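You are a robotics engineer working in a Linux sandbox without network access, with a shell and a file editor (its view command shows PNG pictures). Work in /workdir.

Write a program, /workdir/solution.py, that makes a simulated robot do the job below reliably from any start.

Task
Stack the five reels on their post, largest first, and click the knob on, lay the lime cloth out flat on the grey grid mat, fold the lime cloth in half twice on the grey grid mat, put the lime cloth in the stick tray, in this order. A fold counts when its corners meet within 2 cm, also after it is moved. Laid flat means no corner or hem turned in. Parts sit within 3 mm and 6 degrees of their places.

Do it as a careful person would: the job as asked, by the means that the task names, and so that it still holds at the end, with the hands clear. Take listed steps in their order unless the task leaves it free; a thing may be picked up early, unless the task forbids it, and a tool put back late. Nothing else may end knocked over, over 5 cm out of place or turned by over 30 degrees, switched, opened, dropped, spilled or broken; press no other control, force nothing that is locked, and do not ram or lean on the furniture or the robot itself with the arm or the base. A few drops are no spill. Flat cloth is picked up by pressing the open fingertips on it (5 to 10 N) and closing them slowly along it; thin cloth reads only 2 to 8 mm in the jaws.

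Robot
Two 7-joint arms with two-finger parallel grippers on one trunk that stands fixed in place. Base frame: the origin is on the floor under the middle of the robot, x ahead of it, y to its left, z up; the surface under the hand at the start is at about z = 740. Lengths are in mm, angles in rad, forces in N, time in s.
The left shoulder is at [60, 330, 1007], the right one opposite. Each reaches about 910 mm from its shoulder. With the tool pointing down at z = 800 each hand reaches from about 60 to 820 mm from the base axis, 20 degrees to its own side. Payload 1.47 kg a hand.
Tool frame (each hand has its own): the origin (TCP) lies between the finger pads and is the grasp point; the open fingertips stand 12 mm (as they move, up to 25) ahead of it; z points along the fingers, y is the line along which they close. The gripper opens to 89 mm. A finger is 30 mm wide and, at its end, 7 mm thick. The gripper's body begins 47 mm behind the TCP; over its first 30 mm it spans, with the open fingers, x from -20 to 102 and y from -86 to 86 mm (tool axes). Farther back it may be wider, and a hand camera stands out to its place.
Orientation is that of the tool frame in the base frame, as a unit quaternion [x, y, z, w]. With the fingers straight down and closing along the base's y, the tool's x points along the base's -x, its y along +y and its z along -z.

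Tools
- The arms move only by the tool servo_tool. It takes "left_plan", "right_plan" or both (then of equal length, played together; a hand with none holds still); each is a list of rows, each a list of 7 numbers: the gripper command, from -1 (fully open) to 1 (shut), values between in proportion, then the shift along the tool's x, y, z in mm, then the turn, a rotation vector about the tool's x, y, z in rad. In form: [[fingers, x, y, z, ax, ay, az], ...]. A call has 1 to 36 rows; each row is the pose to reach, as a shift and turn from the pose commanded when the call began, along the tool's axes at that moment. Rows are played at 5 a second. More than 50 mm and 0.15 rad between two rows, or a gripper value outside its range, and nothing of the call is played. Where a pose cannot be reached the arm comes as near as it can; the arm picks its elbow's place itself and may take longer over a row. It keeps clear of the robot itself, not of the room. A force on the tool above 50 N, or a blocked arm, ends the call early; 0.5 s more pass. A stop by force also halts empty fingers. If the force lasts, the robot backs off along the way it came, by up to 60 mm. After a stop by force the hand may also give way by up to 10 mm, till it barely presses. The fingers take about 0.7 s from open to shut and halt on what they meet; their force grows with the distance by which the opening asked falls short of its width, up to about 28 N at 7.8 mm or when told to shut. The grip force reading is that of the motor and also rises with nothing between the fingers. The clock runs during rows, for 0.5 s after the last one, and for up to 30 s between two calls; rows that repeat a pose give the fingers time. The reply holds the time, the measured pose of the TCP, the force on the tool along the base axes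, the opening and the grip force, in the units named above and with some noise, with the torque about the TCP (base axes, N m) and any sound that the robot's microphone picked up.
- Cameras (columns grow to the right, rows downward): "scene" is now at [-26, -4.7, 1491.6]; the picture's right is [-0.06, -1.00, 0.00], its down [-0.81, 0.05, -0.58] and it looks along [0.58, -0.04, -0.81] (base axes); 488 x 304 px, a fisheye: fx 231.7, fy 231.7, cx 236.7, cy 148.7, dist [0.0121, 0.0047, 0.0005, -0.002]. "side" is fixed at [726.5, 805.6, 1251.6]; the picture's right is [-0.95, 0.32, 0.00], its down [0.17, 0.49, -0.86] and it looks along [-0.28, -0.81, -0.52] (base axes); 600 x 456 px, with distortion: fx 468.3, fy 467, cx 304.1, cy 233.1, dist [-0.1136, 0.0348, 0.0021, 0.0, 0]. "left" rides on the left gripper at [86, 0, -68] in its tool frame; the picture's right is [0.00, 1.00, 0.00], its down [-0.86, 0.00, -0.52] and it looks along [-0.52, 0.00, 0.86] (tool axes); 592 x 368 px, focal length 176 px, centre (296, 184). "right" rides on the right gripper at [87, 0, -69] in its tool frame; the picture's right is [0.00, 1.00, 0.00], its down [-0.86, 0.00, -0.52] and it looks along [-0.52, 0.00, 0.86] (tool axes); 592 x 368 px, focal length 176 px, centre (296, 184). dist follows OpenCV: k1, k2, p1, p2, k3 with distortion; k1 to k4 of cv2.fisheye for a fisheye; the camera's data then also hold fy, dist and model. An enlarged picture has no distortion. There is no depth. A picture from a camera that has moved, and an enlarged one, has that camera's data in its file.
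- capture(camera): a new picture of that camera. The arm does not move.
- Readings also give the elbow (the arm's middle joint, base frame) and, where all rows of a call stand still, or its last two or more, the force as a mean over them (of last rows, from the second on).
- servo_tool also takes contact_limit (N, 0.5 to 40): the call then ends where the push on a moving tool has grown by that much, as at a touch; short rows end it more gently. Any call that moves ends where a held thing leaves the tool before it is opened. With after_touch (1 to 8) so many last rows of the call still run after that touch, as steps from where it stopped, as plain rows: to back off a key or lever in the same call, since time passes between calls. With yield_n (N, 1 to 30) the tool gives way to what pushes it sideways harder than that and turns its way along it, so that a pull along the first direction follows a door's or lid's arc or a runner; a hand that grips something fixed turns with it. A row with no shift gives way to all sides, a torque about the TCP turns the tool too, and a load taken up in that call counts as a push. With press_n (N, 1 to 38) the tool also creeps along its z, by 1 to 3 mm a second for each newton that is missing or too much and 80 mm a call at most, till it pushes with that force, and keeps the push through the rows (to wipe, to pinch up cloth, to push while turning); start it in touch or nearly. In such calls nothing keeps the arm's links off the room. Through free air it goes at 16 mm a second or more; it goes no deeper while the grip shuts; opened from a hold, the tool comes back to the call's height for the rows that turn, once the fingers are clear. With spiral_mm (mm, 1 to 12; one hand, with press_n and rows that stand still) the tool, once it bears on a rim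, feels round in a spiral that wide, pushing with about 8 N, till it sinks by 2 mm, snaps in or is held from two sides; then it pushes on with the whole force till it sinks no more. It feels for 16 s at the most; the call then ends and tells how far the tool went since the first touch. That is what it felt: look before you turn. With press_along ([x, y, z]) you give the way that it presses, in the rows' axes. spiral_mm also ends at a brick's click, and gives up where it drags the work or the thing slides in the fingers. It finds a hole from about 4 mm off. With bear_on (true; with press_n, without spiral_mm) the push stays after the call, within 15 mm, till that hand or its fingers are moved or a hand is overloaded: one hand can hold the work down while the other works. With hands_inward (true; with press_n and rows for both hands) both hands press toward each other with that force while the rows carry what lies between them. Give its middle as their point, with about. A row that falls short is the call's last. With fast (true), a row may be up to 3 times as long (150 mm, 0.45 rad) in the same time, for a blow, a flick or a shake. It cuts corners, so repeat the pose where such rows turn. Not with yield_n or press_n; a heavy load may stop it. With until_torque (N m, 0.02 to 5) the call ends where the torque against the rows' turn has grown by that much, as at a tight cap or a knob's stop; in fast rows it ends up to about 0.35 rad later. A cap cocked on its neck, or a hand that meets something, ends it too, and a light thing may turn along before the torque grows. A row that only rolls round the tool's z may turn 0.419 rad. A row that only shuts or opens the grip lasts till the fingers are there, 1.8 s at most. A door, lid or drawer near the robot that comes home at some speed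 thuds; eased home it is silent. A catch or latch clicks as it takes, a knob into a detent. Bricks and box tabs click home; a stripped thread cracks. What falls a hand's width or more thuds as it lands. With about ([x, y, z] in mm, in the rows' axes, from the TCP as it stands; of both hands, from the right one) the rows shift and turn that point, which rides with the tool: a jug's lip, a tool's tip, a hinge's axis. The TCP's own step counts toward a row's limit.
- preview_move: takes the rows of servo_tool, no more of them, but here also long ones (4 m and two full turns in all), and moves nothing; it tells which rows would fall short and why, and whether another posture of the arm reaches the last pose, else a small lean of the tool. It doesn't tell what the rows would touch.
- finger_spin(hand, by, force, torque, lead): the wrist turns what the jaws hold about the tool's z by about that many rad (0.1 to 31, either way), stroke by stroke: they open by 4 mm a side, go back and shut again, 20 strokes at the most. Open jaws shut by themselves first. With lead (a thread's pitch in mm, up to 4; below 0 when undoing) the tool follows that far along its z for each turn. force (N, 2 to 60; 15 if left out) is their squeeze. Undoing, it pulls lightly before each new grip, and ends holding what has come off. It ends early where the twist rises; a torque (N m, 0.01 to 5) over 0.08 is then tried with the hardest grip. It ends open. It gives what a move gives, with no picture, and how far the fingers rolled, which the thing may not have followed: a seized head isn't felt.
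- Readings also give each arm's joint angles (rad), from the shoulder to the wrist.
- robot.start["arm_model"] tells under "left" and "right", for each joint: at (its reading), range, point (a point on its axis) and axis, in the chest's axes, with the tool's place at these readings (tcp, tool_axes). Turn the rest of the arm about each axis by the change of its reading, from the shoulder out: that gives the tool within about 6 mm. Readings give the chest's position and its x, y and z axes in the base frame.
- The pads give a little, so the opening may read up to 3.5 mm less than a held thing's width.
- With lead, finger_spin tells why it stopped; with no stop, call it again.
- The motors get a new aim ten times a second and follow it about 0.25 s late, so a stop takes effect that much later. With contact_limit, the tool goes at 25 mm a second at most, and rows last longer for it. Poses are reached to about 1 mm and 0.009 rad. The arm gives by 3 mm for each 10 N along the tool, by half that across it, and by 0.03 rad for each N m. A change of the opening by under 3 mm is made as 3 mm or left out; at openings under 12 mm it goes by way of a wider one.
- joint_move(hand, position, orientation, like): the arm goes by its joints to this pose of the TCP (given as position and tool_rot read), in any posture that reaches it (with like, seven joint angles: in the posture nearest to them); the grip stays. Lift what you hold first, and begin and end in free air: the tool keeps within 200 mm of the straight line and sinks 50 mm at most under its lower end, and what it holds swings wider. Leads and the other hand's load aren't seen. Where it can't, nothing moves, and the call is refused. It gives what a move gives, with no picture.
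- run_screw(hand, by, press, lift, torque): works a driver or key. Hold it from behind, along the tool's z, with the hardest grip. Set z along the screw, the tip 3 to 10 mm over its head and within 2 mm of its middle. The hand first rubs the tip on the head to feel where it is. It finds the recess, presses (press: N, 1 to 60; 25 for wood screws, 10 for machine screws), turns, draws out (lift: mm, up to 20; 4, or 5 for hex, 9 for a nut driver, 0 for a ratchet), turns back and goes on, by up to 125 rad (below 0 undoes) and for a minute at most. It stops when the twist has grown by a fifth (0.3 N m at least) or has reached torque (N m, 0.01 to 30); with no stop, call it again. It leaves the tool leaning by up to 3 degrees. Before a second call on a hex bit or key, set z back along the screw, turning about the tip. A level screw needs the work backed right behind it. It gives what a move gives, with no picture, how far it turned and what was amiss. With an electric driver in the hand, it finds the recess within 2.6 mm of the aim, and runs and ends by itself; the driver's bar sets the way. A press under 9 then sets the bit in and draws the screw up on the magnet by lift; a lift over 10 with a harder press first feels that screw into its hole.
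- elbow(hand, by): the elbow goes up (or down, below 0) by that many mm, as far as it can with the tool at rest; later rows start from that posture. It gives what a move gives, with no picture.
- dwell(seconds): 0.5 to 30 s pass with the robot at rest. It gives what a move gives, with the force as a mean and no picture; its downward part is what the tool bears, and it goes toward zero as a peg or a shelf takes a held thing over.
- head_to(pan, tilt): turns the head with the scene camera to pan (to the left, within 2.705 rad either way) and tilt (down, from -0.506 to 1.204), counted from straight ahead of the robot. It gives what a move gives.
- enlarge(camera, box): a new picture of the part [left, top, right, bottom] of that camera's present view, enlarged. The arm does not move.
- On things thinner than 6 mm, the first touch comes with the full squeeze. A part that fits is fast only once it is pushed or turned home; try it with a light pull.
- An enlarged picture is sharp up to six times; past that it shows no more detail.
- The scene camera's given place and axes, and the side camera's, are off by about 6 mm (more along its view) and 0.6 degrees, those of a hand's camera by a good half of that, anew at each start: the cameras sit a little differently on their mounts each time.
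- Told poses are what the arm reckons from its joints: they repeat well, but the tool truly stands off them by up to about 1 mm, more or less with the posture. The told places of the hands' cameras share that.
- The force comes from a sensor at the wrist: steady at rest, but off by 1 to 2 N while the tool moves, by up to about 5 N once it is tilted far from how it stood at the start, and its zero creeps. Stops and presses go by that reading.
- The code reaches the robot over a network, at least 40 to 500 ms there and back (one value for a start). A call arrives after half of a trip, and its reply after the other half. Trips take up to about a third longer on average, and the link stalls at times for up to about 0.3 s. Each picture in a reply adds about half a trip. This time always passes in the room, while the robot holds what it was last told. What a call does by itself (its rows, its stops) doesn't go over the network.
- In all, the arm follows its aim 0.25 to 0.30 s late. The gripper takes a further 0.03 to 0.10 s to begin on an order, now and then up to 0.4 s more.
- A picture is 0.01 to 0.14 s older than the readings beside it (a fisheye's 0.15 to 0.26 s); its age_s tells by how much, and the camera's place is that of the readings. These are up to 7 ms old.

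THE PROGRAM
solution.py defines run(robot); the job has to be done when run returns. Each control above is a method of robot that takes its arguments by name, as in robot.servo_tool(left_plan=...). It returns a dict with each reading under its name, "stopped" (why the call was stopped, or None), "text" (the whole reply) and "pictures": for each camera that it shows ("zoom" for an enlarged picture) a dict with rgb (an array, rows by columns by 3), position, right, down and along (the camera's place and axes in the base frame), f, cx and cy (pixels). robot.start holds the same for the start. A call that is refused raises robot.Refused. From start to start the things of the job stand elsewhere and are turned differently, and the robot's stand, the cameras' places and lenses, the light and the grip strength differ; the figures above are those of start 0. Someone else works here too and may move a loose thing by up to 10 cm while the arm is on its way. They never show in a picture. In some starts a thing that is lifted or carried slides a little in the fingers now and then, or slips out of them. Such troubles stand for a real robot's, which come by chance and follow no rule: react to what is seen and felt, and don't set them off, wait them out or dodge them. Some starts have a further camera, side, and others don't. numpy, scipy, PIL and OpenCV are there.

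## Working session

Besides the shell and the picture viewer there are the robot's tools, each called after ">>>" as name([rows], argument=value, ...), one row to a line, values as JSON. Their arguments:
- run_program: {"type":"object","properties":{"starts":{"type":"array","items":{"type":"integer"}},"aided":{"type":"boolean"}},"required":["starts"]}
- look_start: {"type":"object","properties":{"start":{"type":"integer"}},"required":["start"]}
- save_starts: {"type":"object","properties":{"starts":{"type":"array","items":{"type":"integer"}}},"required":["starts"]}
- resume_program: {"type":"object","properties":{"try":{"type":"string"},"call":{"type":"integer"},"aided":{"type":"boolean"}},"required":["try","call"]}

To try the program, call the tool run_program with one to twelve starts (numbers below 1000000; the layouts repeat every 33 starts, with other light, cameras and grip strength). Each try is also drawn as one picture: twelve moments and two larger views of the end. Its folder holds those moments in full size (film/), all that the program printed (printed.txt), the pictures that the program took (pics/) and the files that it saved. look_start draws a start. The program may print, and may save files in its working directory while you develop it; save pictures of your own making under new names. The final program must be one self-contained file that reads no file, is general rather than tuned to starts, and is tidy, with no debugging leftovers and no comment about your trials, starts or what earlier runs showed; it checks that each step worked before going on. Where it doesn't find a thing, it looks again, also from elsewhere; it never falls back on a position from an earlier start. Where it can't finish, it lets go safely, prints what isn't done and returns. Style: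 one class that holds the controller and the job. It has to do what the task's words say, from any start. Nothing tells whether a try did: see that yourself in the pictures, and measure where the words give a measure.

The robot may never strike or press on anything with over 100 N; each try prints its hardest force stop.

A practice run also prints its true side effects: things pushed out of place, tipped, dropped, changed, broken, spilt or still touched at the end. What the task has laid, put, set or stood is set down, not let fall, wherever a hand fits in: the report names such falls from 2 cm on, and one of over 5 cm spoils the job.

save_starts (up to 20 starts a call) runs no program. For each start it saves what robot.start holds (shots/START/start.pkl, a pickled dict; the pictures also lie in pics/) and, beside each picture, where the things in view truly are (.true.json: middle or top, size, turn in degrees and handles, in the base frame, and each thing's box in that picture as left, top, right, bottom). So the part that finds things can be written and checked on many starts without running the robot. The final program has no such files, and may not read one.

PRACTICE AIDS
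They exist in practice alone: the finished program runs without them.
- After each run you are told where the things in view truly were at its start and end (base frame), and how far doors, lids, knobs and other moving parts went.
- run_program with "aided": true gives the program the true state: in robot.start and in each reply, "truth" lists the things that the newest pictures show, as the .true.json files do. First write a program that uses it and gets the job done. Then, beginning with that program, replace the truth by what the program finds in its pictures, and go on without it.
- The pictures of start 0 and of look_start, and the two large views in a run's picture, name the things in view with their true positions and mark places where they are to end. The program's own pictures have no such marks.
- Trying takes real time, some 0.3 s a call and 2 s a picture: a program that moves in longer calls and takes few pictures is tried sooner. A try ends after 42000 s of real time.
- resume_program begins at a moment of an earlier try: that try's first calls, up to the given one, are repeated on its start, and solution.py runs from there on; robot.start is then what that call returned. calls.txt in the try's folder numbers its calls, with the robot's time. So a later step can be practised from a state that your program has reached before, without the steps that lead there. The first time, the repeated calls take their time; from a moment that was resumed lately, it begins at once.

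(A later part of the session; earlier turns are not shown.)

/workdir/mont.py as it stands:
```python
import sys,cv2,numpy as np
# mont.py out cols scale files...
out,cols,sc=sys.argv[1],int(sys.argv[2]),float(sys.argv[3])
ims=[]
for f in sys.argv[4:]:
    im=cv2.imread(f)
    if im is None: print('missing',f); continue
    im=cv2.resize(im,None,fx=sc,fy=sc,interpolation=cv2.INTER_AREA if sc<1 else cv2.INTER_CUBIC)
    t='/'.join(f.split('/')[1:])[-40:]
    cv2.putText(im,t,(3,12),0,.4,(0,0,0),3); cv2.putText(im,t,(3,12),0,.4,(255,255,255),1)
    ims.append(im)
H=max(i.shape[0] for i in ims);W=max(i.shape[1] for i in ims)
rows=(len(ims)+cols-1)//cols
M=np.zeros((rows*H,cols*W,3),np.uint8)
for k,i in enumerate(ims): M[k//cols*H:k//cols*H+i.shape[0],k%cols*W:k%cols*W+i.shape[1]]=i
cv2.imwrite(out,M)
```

>>> run_program(starts=[3,8,18,9,21,26], aided=true)

```text
start 3: the program ran to its end; ended at 163 s after 91 calls; force stops 0; side effects: none; picture: runs/040_start3/film.png
truly, at the start (base frame, mm): ribbon post middle [318.0, 161.0, 794.0], turned -91.0 degrees; purple satin reel middle [535.0, -385.0, 748.0], turned 10.0 degrees; orange satin reel middle [374.0, -50.0, 748.0], turned -8.0 degrees; red satin reel middle [377.0, -178.0, 748.0], turned 31.0 degrees; teal satin reel middle [489.0, 247.0, 748.0], turned -4.0 degrees; pink satin reel middle [544.0, -313.0, 748.0], turned 133.0 degrees; post knob middle [877.0, -278.0, 750.0], turned -115.0 degrees; lime cloth middle [628.0, -20.0, 742.0], its own corners [[460.0, 125.0, 743.0], [483.0, -177.0, 743.0], [786.0, -159.0, 743.0], [763.0, 142.0, 745.0]], 100% lying open; grey grid mat top [635.0, -55.0, 742.0], turned 90.0 degrees; stick tray top [666.0, 278.0, 744.0], turned -92.0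 degrees; stick tray middle [666.0, 278.0, 752.0], turned -92.0 degrees
truly, at the end (base frame, mm): ribbon post middle [318.0, 161.0, 794.0], turned -91.0 degrees; purple satin reel middle [535.0, -385.0, 748.0], turned 10.0 degrees; orange satin reel middle [374.0, -50.0, 748.0], turned -8.0 degrees; red satin reel middle [377.0, -178.0, 748.0], turned 31.0 degrees; teal satin reel middle [489.0, 247.0, 748.0], turned -4.0 degrees; pink satin reel middle [544.0, -313.0, 748.0], turned 133.0 degrees; post knob middle [877.0, -278.0, 750.0], turned -115.0 degrees; lime cloth middle [635.0, -1.0, 752.0], its own corners [[595.0, 4.0, 743.0], [743.0, -29.0, 743.0], [746.0, -23.0, 743.0], [606.0, 4.0, 742.0]], 28% lying open; grey grid mat top [635.0, -55.0, 742.0], turned 90.0 degrees; stick tray top [666.0, 278.0, 744.0], turned -92.0 degrees; brown shipping carton right bottom flap middle [412.0, 785.0, 745.0], turned to -0.0 degrees (shut 90.0, open 0.0); red tape gun middle [466.0, 594.0, 769.0], turned 10.0 degrees; brown shipping carton back bottom flap middle [408.0, 820.0, 752.0], turned to 0.0 degrees (shut 90.0, open 0.0); stick tray middle [666.0, 278.0, 752.0], turned -92.0 degrees
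truly, parts that move: brown shipping carton right bottom flap turns from 90 (shut) to 0 (open) degrees: -0 at the start, -0 to -0 on the way, -0 at the end; brown shipping carton back bottom flap turns from 90 (shut) to 0 (open) degrees: 0 at the start, 0 to 0 on the way, 0 at the end
{'shut2': (12, 12)}
squared 3 area 0.977 [302, 302, 303, 302] 745.0 [-11.2  10. ]
up l 2.0/27 r 2.0/28
hang L 0 R -1
F1 top longer L 6 R 5 lat 7 3 yaw 4
turned top longer L 6 R 4 lat 6 3 yaw 89
centre err -1.8
  stop: servo_tool stopped in row 4 (right hand): the held thing left the tool; the commanded pose 
up l 12.0/0 r 12.4/0
up [[-137, -3], [132, -1], [135, 0], [-131, 4]] GAP 272 top 50.0 z [2, 1, 1, 1]
F2 [[-78, 14], [71, -17], [74, -11], [-67, 14]] GAP 153 top 31.0 z [1, 1, 1, 0]
267

start 8: the program crashed; ended at 135 s after 71 calls; force stops 0; side effects: none; picture: runs/040_start8/film.png
truly, at the start (base frame, mm): ribbon post middle [460.0, 185.0, 794.0], turned -73.0 degrees; purple satin reel middle [621.0, -325.0, 748.0], turned 4.0 degrees; orange satin reel middle [367.0, 30.0, 748.0], turned -27.0 degrees; red satin reel middle [489.0, -325.0, 748.0], turned -115.0 degrees; teal satin reel middle [468.0, 303.0, 748.0], turned 63.0 degrees; pink satin reel middle [399.0, -233.0, 748.0], turned -51.0 degrees; post knob middle [751.0, -301.0, 750.0], turned -149.0 degrees; lime cloth middle [650.0, -61.0, 742.0], its own corners [[507.0, 109.0, 743.0], [482.0, -193.0, 743.0], [784.0, -223.0, 743.0], [808.0, 78.0, 745.0]], 100% lying open; grey grid mat top [635.0, -55.0, 742.0], turned 90.0 degrees; stick tray top [675.0, 275.0, 744.0], turned -91.0 degrees; stick tray middle [675.0, 275.0, 752.0], turned -91.0 degrees
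truly, at the end (base frame, mm): ribbon post middle [460.0, 185.0, 794.0], turned -73.0 degrees; purple satin reel middle [621.0, -325.0, 748.0], turned 4.0 degrees; orange satin reel middle [367.0, 30.0, 748.0], turned -27.0 degrees; red satin reel middle [489.0, -325.0, 748.0], turned -115.0 degrees; teal satin reel middle [468.0, 303.0, 748.0], turned 63.0 degrees; pink satin reel middle [399.0, -233.0, 748.0], turned -51.0 degrees; post knob middle [751.0, -301.0, 750.0], turned -149.0 degrees; lime cloth middle [628.0, -45.0, 748.0], its own corners [[444.0, -9.0, 743.0], [662.0, -220.0, 743.0], [807.0, -50.0, 743.0], [555.0, 113.0, 745.0]], 70% lying open; grey grid mat top [635.0, -55.0, 742.0], turned 90.0 degrees; stick tray top [675.0, 275.0, 744.0], turned -91.0 degrees; brown shipping carton right bottom flap middle [412.0, 785.0, 745.0], turned to -0.0 degrees (shut 90.0, open 0.0); red tape gun middle [466.0, 594.0, 769.0], turned 10.0 degrees; brown shipping carton back bottom flap middle [408.0, 820.0, 752.0], turned to 0.0 degrees (shut 90.0, open 0.0); stick tray middle [675.0, 275.0, 752.0], turned -91.0 degrees
truly, parts that move: brown shipping carton right bottom flap turns from 90 (shut) to 0 (open) degrees: -0 at the start, -0 to -0 on the way, -0 at the end; brown shipping carton back bottom flap turns from 90 (shut) to 0 (open) degrees: 0 at the start, 0 to 0 on the way, 0 at the end
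{'shut2': (12, 8), 'shut1': {'left': 9, 'right': 9}, 'b1l': 2, 'b1r': -2}
squared -6 area 0.980 [302, 302, 303, 303] 745.0 [-11.2  10.8]
up l 8.8/0 r 7.2/0
hang L 2 R 0
F1 top longer L 273 R 271 lat 5 7 yaw 4
turned top longer L 165 R 223 lat 11 8 yaw 51
centre err 2.5
Traceback (most recent call last):
  File "solution.py", line 708, in run
    c, way = j.fold_second(o, inward); j.tag = 'pack'
             ~~~~~~~~~~~~~^^^^^^^^^^^
  File "solution.py", line 595, in fold_second
    self.pinch(holds, P['w2'], 8, 6, 2, dict(zip(holds, P['shut2'])))
    ~~~~~~~~~~^^^^^^^^^^^^^^^^^^^^^^^^^^^^^^^^^^^^^^^^^^^^^^^^^^^^^^^
  File "solution.py", line 518, in pinch
    self.lower(holds, width, layers)
    ~~~~~~~~~~^^^^^^^^^^^^^^^^^^^^^^
  File "solution.py", line 476, in lower
    self.fly(hand, at(point, MAT + 45), axes)
    ~~~~~~~~^^^^^^^^^^^^^^^^^^^^^^^^^^^^^^^^^
  File "solution.py", line 333, in fly
    self.swing(hand, point, axes)
    ~~~~~~~~~~^^^^^^^^^^^^^^^^^^^
  File "solution.py", line 329, in swing
    self.call('joint_move', hand=hand, position=tcp.tolist(),
    ~~~~~~~~~^^^^^^^^^^^^^^^^^^^^^^^^^^^^^^^^^^^^^^^^^^^^^^^^
  File "solution.py", line 644, in call
    r = super().call(name, **k)
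  File "solution.py", line 222, in call
    reply = getattr(self.robot, name)(**arguments)
Refused: it found no way there; nothing moved

start 18: the program crashed; ended at 35 s after 25 calls; force stops 0; side effects: none; picture: runs/040_start18/film.png
truly, at the start (base frame, mm): ribbon post middle [446.0, -254.0, 794.0], turned -83.0 degrees; purple satin reel middle [573.0, -582.0, 748.0], turned -124.0 degrees; orange satin reel middle [359.0, -8.0, 748.0], turned 4.0 degrees; red satin reel middle [705.0, -574.0, 748.0], turned -8.0 degrees; teal satin reel middle [565.0, 114.0, 748.0], turned 121.0 degrees; pink satin reel middle [472.0, -477.0, 748.0], turned -93.0 degrees; post knob middle [585.0, -464.0, 750.0], turned -1.0 degrees; lime cloth middle [689.0, -234.0, 742.0], its own corners [[512.0, -100.0, 743.0], [555.0, -399.0, 743.0], [856.0, -362.0, 743.0], [813.0, -63.0, 745.0]], 100% lying open; grey grid mat top [685.0, -255.0, 742.0], turned 90.0 degrees; stick tray top [735.0, 70.0, 744.0], turned -90.0 degrees; stick tray middle [735.0, 70.0, 752.0], turned -90.0 degrees
truly, at the end (base frame, mm): ribbon post middle [446.0, -254.0, 794.0], turned -83.0 degrees; purple satin reel middle [573.0, -582.0, 748.0], turned -124.0 degrees; orange satin reel middle [359.0, -8.0, 748.0], turned 4.0 degrees; red satin reel middle [705.0, -574.0, 748.0], turned -8.0 degrees; teal satin reel middle [565.0, 114.0, 748.0], turned 121.0 degrees; pink satin reel middle [472.0, -477.0, 748.0], turned -93.0 degrees; post knob middle [585.0, -464.0, 750.0], turned -1.0 degrees; lime cloth middle [689.0, -234.0, 742.0], its own corners [[512.0, -100.0, 743.0], [555.0, -399.0, 743.0], [856.0, -362.0, 743.0], [813.0, -63.0, 745.0]], 100% lying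 open; grey grid mat top [685.0, -255.0, 742.0], turned 90.0 degrees; stick tray top [735.0, 70.0, 744.0], turned -90.0 degrees; brown shipping carton back bottom flap middle [458.0, 620.0, 752.0], turned to 0.0 degrees (shut 90.0, open 0.0); brown shipping carton right bottom flap middle [462.0, 585.0, 745.0], turned to -0.0 degrees (shut 90.0, open 0.0); brown shipping carton front bottom flap middle [458.0, 790.0, 742.0], turned to 0.0 degrees (shut 90.0, open 0.0); brown shipping carton left bottom flap middle [462.0, 825.0, 749.0], turned to 0.0 degrees (shut 90.0, open 0.0)
truly, parts that move: brown shipping carton back bottom flap turns from 90 (shut) to 0 (open) degrees: 0 at the start, 0 to 0 on the way, 0 at the end; brown shipping carton right bottom flap turns from 90 (shut) to 0 (open) degrees: -0 at the start, -0 to -0 on the way, -0 at the end; brown shipping carton front bottom flap turns from 90 (shut) to 0 (open) degrees: 0 at the start, 0 to 0 on the way, 0 at the end; brown shipping carton left bottom flap turns from 90 (shut) to 0 (open) degrees: 0 at the start, 0 to 0 on the way, 0 at the end
{'shut2': (12, 6), 'b1r': -3}
Traceback (most recent call last):
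  File "solution.py", line 701, in run
    j.shift(C.mean(0), mat + vec(-12, 10, 0), rad(4 if mat[1] > -200 else 8) - a)
    ~~~~~~~^^^^^^^^^^^^^^^^^^^^^^^^^^^^^^^^^^^^^^^^^^^^^^^^^^^^^^^^^^^^^^^^^^^^^^
  File "solution.py", line 514, in shift
    self.drag(max(options, key=lambda option: option[0])[1], centre, [(goal, angle)], 1)
    ~~~~~~~~~^^^^^^^^^^^^^^^^^^^^^^^^^^^^^^^^^^^^^^^^^^^^^^^^^^^^^^^^^^^^^^^^^^^^^^^^^^^
  File "solution.py", line 483, in drag
    self.lower(holds, OPEN, layers)
    ~~~~~~~~~~^^^^^^^^^^^^^^^^^^^^^
  File "solution.py", line 476, in lower
    self.fly(hand, at(point, MAT + 45), axes)
    ~~~~~~~~^^^^^^^^^^^^^^^^^^^^^^^^^^^^^^^^^
  File "solution.py", line 333, in fly
    self.swing(hand, point, axes)
    ~~~~~~~~~~^^^^^^^^^^^^^^^^^^^
  File "solution.py", line 329, in swing
    self.call('joint_move', hand=hand, position=tcp.tolist(),
    ~~~~~~~~~^^^^^^^^^^^^^^^^^^^^^^^^^^^^^^^^^^^^^^^^^^^^^^^^
  File "solution.py", line 644, in call
    r = super().call(name, **k)
  File "solution.py", line 222, in call
    reply = getattr(self.robot, name)(**arguments)
Refused: it found no way there; nothing moved

start 9: the program ran to its end; ended at 181 s after 91 calls; force stops 0; side effects: none; picture: runs/040_start9/film.png
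truly, at the start (base frame, mm): ribbon post middle [397.0, 255.0, 794.0], turned -34.0 degrees; purple satin reel middle [553.0, -371.0, 748.0], turned 69.0 degrees; orange satin reel middle [419.0, 4.0, 748.0], turned 179.0 degrees; red satin reel middle [310.0, -262.0, 748.0], turned -68.0 degrees; teal satin reel middle [595.0, 181.0, 748.0], turned -41.0 degrees; pink satin reel middle [894.0, -367.0, 748.0], turned 137.0 degrees; post knob middle [711.0, -328.0, 750.0], turned -4.0 degrees; lime cloth middle [724.0, -100.0, 742.0], its own corners [[547.0, 34.0, 743.0], [590.0, -266.0, 743.0], [891.0, -228.0, 741.0], [848.0, 71.0, 745.0]], 100% lying open; grey grid mat top [685.0, -105.0, 742.0], turned 90.0 degrees; stick tray top [765.0, 238.0, 744.0], turned -95.0 degrees; stick tray middle [765.0, 238.0, 752.0], turned -95.0 degrees; yellow painting t-shirt middle [640.0, -719.0, 765.0], its own corners (two of the hem, then the upper outer ends) [[630.0, -742.0, 741.0], [624.0, -719.0, 793.0], [590.0, -803.0, 741.0], [600.0, -623.0, 741.0]], the middle of its top edge [767.0, -780.0, 747.0], 21% lying open; red tape gun middle [516.0, 544.0, 769.0], turned 10.0 degrees; shipping label middle [752.0, 525.0, 815.0], turned -90.0 degrees
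truly, at the end (base frame, mm): ribbon post middle [397.0, 255.0, 794.0], turned -34.0 degrees; purple satin reel middle [553.0, -371.0, 748.0], turned 69.0 degrees; orange satin reel middle [419.0, 4.0, 748.0], turned 179.0 degrees; red satin reel middle [310.0, -262.0, 748.0], turned -68.0 degrees; teal satin reel middle [595.0, 181.0, 748.0], turned -41.0 degrees; pink satin reel middle [894.0, -367.0, 748.0], turned 137.0 degrees; post knob middle [711.0, -328.0, 750.0], turned -4.0 degrees; lime cloth middle [676.0, -130.0, 749.0], its own corners [[798.0, -56.0, 744.0], [566.0, -70.0, 743.0], [555.0, -78.0, 743.0], [791.0, -60.0, 743.0]], 39% lying open; grey grid mat top [685.0, -105.0, 742.0], turned 90.0 degrees; stick tray top [765.0, 238.0, 744.0], turned -95.0 degrees; brown shipping carton right bottom flap middle [462.0, 735.0, 745.0], turned to -0.0 degrees (shut 90.0, open 0.0); brown shipping carton back bottom flap middle [458.0, 770.0, 752.0], turned to 0.0 degrees (shut 90.0, open 0.0)
truly, parts that move: brown shipping carton right bottom flap turns from 90 (shut) to 0 (open) degrees: -0 at the start, -0 to -0 on the way, -0 at the end; brown shipping carton back bottom flap turns from 90 (shut) to 0 (open) degrees: 0 at the start, 0 to 0 on the way, 0 at the end
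{'shut2': (12, 9), 'turn': -1, 'b1r': -3}
squared 7 area 0.981 [302, 302, 300, 303] 745.0 [-10.5   9.8]
up l 2.4/5 r 2.1/24
hang L 1 R -2
  SHORT servo_tool right hand out of reach, approached as far as the arm can: row 3 (row 3: the arm is stretched; short
F1 top longer L 5 R 9 lat 10 6 yaw 5
turned top longer L 5 R 10 lat 8 7 yaw -89
centre err -1.9
  stop: servo_tool stopped in row 5 (left hand): the held thing left the tool; the commanded pose i
up l 8.4/0 r 10.5/1
up [[128, 8], [-118, -12], [-130, -7], [121, 11]] GAP 258 top 65.0 z [2, 1, 1, 1]
F2 [[121, -10], [-112, 4], [-123, 12], [114, -6]] GAP 244 top 53.0 z [2, 1, 1, 1]
312

start 21: the program crashed; ended at 63 s after 41 calls; force stops 0; side effects: none; picture: runs/040_start21/film.png
truly, at the start (base frame, mm): ribbon post middle [347.0, 21.0, 794.0], turned 173.0 degrees; purple satin reel middle [508.0, -354.0, 748.0], turned 118.0 degrees; orange satin reel middle [338.0, 195.0, 748.0], turned -85.0 degrees; red satin reel middle [355.0, -192.0, 748.0], turned 7.0 degrees; teal satin reel middle [517.0, 346.0, 748.0], turned 27.0 degrees; pink satin reel middle [639.0, -334.0, 748.0], turned -146.0 degrees; post knob middle [577.0, -296.0, 750.0], turned 92.0 degrees; lime cloth middle [607.0, -84.0, 742.0], its own corners [[404.0, 4.0, 741.0], [516.0, -277.0, 741.0], [800.0, -170.0, 743.0], [688.0, 110.0, 745.0]], 100% lying open; grey grid mat top [635.0, -55.0, 742.0], turned 90.0 degrees; stick tray top [736.0, 294.0, 744.0], turned -91.0 degrees; stick tray middle [736.0, 294.0, 752.0], turned -91.0 degrees
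truly, at the end (base frame, mm): ribbon post middle [347.0, 21.0, 794.0], turned 173.0 degrees; purple satin reel middle [508.0, -354.0, 748.0], turned 118.0 degrees; orange satin reel middle [338.0, 195.0, 748.0], turned -85.0 degrees; red satin reel middle [355.0, -192.0, 748.0], turned 7.0 degrees; teal satin reel middle [517.0, 346.0, 748.0], turned 27.0 degrees; pink satin reel middle [639.0, -334.0, 748.0], turned -146.0 degrees; post knob middle [577.0, -296.0, 750.0], turned 92.0 degrees; lime cloth middle [628.0, -47.0, 742.0], its own corners [[458.0, 95.0, 743.0], [486.0, -207.0, 743.0], [788.0, -185.0, 743.0], [760.0, 117.0, 745.0]], 100% lying open; grey grid mat top [635.0, -55.0, 742.0], turned 90.0 degrees; stick tray top [736.0, 294.0, 744.0], turned -91.0 degrees; brown shipping carton right bottom flap middle [412.0, 785.0, 745.0], turned to -0.0 degrees (shut 90.0, open 0.0); red tape gun middle [466.0, 594.0, 769.0], turned 10.0 degrees; brown shipping carton back bottom flap middle [408.0, 820.0, 752.0], turned to 0.0 degrees (shut 90.0, open 0.0)
truly, parts that move: brown shipping carton right bottom flap turns from 90 (shut) to 0 (open) degrees: -0 at the start, -0 to -0 on the way, -0 at the end; brown shipping carton back bottom flap turns from 90 (shut) to 0 (open) degrees: 0 at the start, 0 to 0 on the way, 0 at the end
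{'shut2': (15, 15), 'shut1': {'right': 6}, 'b1r': -4}
squared 20 area 0.980 [302, 303, 302, 303] 745.0 [-12.  10.]
Traceback (most recent call last):
  File "solution.py", line 703, in run
    c, ahead = j.fold_first(o); j.tag = 'strip'
               ~~~~~~~~~~~~^^^
  File "solution.py", line 558, in fold_first
    self.pinch(holds, 40, 7, 4, 1, P['shut1'])
    ~~~~~~~~~~^^^^^^^^^^^^^^^^^^^^^^^^^^^^^^^^
  File "solution.py", line 518, in pinch
    self.lower(holds, width, layers)
    ~~~~~~~~~~^^^^^^^^^^^^^^^^^^^^^^
  File "solution.py", line 476, in lower
    self.fly(hand, at(point, MAT + 45), axes)
    ~~~~~~~~^^^^^^^^^^^^^^^^^^^^^^^^^^^^^^^^^
  File "solution.py", line 333, in fly
    self.swing(hand, point, axes)
    ~~~~~~~~~~^^^^^^^^^^^^^^^^^^^
  File "solution.py", line 329, in swing
    self.call('joint_move', hand=hand, position=tcp.tolist(),
    ~~~~~~~~~^^^^^^^^^^^^^^^^^^^^^^^^^^^^^^^^^^^^^^^^^^^^^^^^
  File "solution.py", line 644, in call
    r = super().call(name, **k)
  File "solution.py", line 222, in call
    reply = getattr(self.robot, name)(**arguments)
Refused: it found no way there; nothing moved

start 26: the program crashed; ended at 37 s after 25 calls; force stops 0; side effects: none; picture: runs/040_start26/film.png
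truly, at the start (base frame, mm): ribbon post middle [398.0, -158.0, 794.0], turned 105.0 degrees; purple satin reel middle [882.0, -304.0, 748.0], turned 32.0 degrees; orange satin reel middle [383.0, 9.0, 748.0], turned -22.0 degrees; red satin reel middle [321.0, -265.0, 748.0], turned 156.0 degrees; teal satin reel middle [494.0, 87.0, 748.0], turned -157.0 degrees; pink satin reel middle [550.0, -495.0, 748.0], turned 30.0 degrees; post knob middle [729.0, -546.0, 750.0], turned 110.0 degrees; lime cloth middle [655.0, -234.0, 742.0], its own corners [[454.0, -142.0, 743.0], [560.0, -425.0, 741.0], [846.0, -324.0, 741.0], [740.0, -41.0, 745.0]], 100% lying open; grey grid mat top [635.0, -205.0, 742.0], turned 90.0 degrees; stick tray top [676.0, 125.0, 744.0], turned -92.0 degrees; stick tray middle [676.0, 125.0, 752.0], turned -92.0 degrees; shipping label middle [702.0, 425.0, 815.0], turned -90.0 degrees; red tape gun middle [466.0, 444.0, 769.0], turned 10.0 degrees; label feeder middle [728.0, 425.0, 777.0], turned -90.0 degrees
truly, at the end (base frame, mm): ribbon post middle [398.0, -158.0, 794.0], turned 105.0 degrees; purple satin reel middle [882.0, -304.0, 748.0], turned 32.0 degrees; orange satin reel middle [383.0, 9.0, 748.0], turned -22.0 degrees; red satin reel middle [321.0, -265.0, 748.0], turned 156.0 degrees; teal satin reel middle [494.0, 87.0, 748.0], turned -157.0 degrees; pink satin reel middle [550.0, -495.0, 748.0], turned 30.0 degrees; post knob middle [729.0, -546.0, 750.0], turned 110.0 degrees; lime cloth middle [655.0, -234.0, 742.0], its own corners [[454.0, -142.0, 743.0], [560.0, -425.0, 741.0], [846.0, -324.0, 741.0], [740.0, -41.0, 745.0]], 100% lying open; grey grid mat top [635.0, -205.0, 742.0], turned 90.0 degrees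; stick tray top [676.0, 125.0, 744.0], turned -92.0 degrees; brown shipping carton back bottom flap middle [408.0, 670.0, 752.0], turned to 0.0 degrees (shut 90.0, open 0.0); brown shipping carton back wall middle [502.0, 670.0, 752.0], turned to 178.0 degrees (shut 90.0, open 0.0); red tape gun middle [466.0, 444.0, 769.0], turned 10.0 degrees; brown shipping carton left bottom flap middle [412.0, 875.0, 749.0], turned to 0.0 degrees (shut 90.0, open 0.0)
truly, parts that move: brown shipping carton back bottom flap turns from 90 (shut) to 0 (open) degrees: 0 at the start, 0 to 0 on the way, 0 at the end; brown shipping carton back wall turns from 90 (shut) to 0 (open) degrees: 178 at the start, 178 to 178 on the way, 178 at the end; brown shipping carton left bottom flap turns from 90 (shut) to 0 (open) degrees: 0 at the start, 0 to 0 on the way, 0 at the end
{'shut2': (10, 0), 'b2t': 3, 'w2': 40, 'b1r': -3}
Traceback (most recent call last):
  File "solution.py", line 701, in run
    j.shift(C.mean(0), mat + vec(-12, 10, 0), rad(4 if mat[1] > -200 else 8) - a)
    ~~~~~~~^^^^^^^^^^^^^^^^^^^^^^^^^^^^^^^^^^^^^^^^^^^^^^^^^^^^^^^^^^^^^^^^^^^^^^
  File "solution.py", line 514, in shift
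    self.drag(max(options, key=lambda option: option[0])[1], centre, [(goal, angle)], 1)
    ~~~~~~~~~^^^^^^^^^^^^^^^^^^^^^^^^^^^^^^^^^^^^^^^^^^^^^^^^^^^^^^^^^^^^^^^^^^^^^^^^^^^
  File "solution.py", line 483, in drag
    self.lower(holds, OPEN, layers)
    ~~~~~~~~~~^^^^^^^^^^^^^^^^^^^^^
  File "solution.py", line 476, in lower
    self.fly(hand, at(point, MAT + 45), axes)
    ~~~~~~~~^^^^^^^^^^^^^^^^^^^^^^^^^^^^^^^^^
  File "solution.py", line 333, in fly
    self.swing(hand, point, axes)
    ~~~~~~~~~~^^^^^^^^^^^^^^^^^^^
  File "solution.py", line 329, in swing
    self.call('joint_move', hand=hand, position=tcp.tolist(),
    ~~~~~~~~~^^^^^^^^^^^^^^^^^^^^^^^^^^^^^^^^^^^^^^^^^^^^^^^^
  File "solution.py", line 644, in call
    r = super().call(name, **k)
  File "solution.py", line 222, in call
    reply = getattr(self.robot, name)(**arguments)
Refused: it found no way there; nothing moved
```

```bash
cd /workdir
tail -4 runs/040_start21/calls.txt | cut -c1-260; tail -3 runs/040_start18/calls.txt | cut -c1-260; echo; sed -n 41,50p runs/040_start3/calls.txt | cut -c1-330; echo; grep -n "press_n" runs/036_start3/calls.txt | cut -c1-60;  python3 mont.py pics/m.png 3 0.85 runs/040_start{3,9}/v03_strip.png runs/039_start21/v03_strip.png runs/040_start{3,9}/v04_strip.png runs/036_start3/v02_turned.png
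```

```text
37 58.1 s joint_move
38 58.1 s enlarge
39 61.1 s joint_move
40 62.8 s servo_tool
22 31.9 s capture
23 34.5 s joint_move
24 34.6 s enlarge

41 67.1 s joint_move
42 68.7 s servo_tool
43 69.8 s servo_tool
44 70.8 s servo_tool
45 72.2 s servo_tool
46 75.5 s servo_tool
47 82.1 s servo_tool
48 82.1 s capture
49 87.6 s servo_tool
50 88.5 s servo_tool
```

View /workdir/pics/m.png

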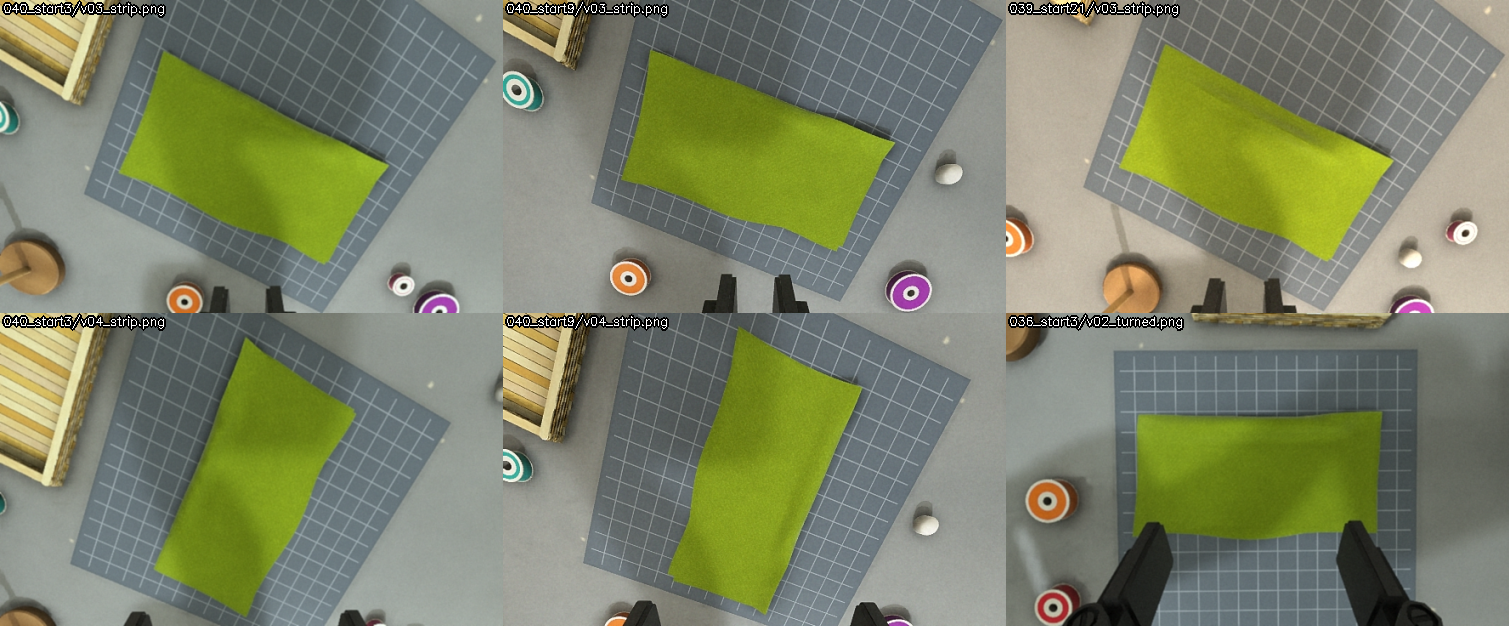

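```bash
cd /workdir && python3 - <<'EOF'
import cv2, json, numpy as np, glob
ims=[]
for s in (14,27,10):
    for cam in ('right','left','side'):
        try:
            T=json.load(open(f'shots/{s}/pics/000_{cam}.true.json'))['things']
        except OSError: continue
        t=[t for t in T if t['name']=='lime cloth']
        if not t: continue
        t=t[0]
        if cam=='right': print(s,t['own_corners'],t['top_z'],t['box'])
        im=cv2.imread(f'shots/{s}/pics/000_{cam}.png'); l,tp,r,b=t['box']; cx,cy=(l+r)//2,(tp+b)//2; h=int(max(r-l,b-tp)*.7)
        M=np.float32([[200/h,0,200-cx*200/h],[0,200/h,200-cy*200/h]]); cv2.imwrite(f'pics/c{s}_{cam}.png',cv2.warpAffine(im,M,(400,400),flags=cv2.INTER_CUBIC))
EOF
python3 mont.py pics/m.png 3 0.9 pics/c14_{right,left,side}.png pics/c27_{right,left,side}.png
```

```text
14 [[574.0, 27.0, 743.0], [590.0, -185.0, 743.0], [780.0, -125.0, 743.0], [717.0, 66.0, 743.0]] 784.0 [281, 192, 383, 267]
27 [[525.0, -123.0, 743.0], [541.0, -335.0, 743.0], [730.0, -275.0, 743.0], [668.0, -84.0, 743.0]] 784.0 [409, 208, 494, 267]
10 [[465.0, 67.0, 743.0], [594.0, -199.0, 743.0], [870.0, -81.0, 741.0], [741.0, 178.0, 762.0]] 762.0 [273, 143, 414, 266]
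```

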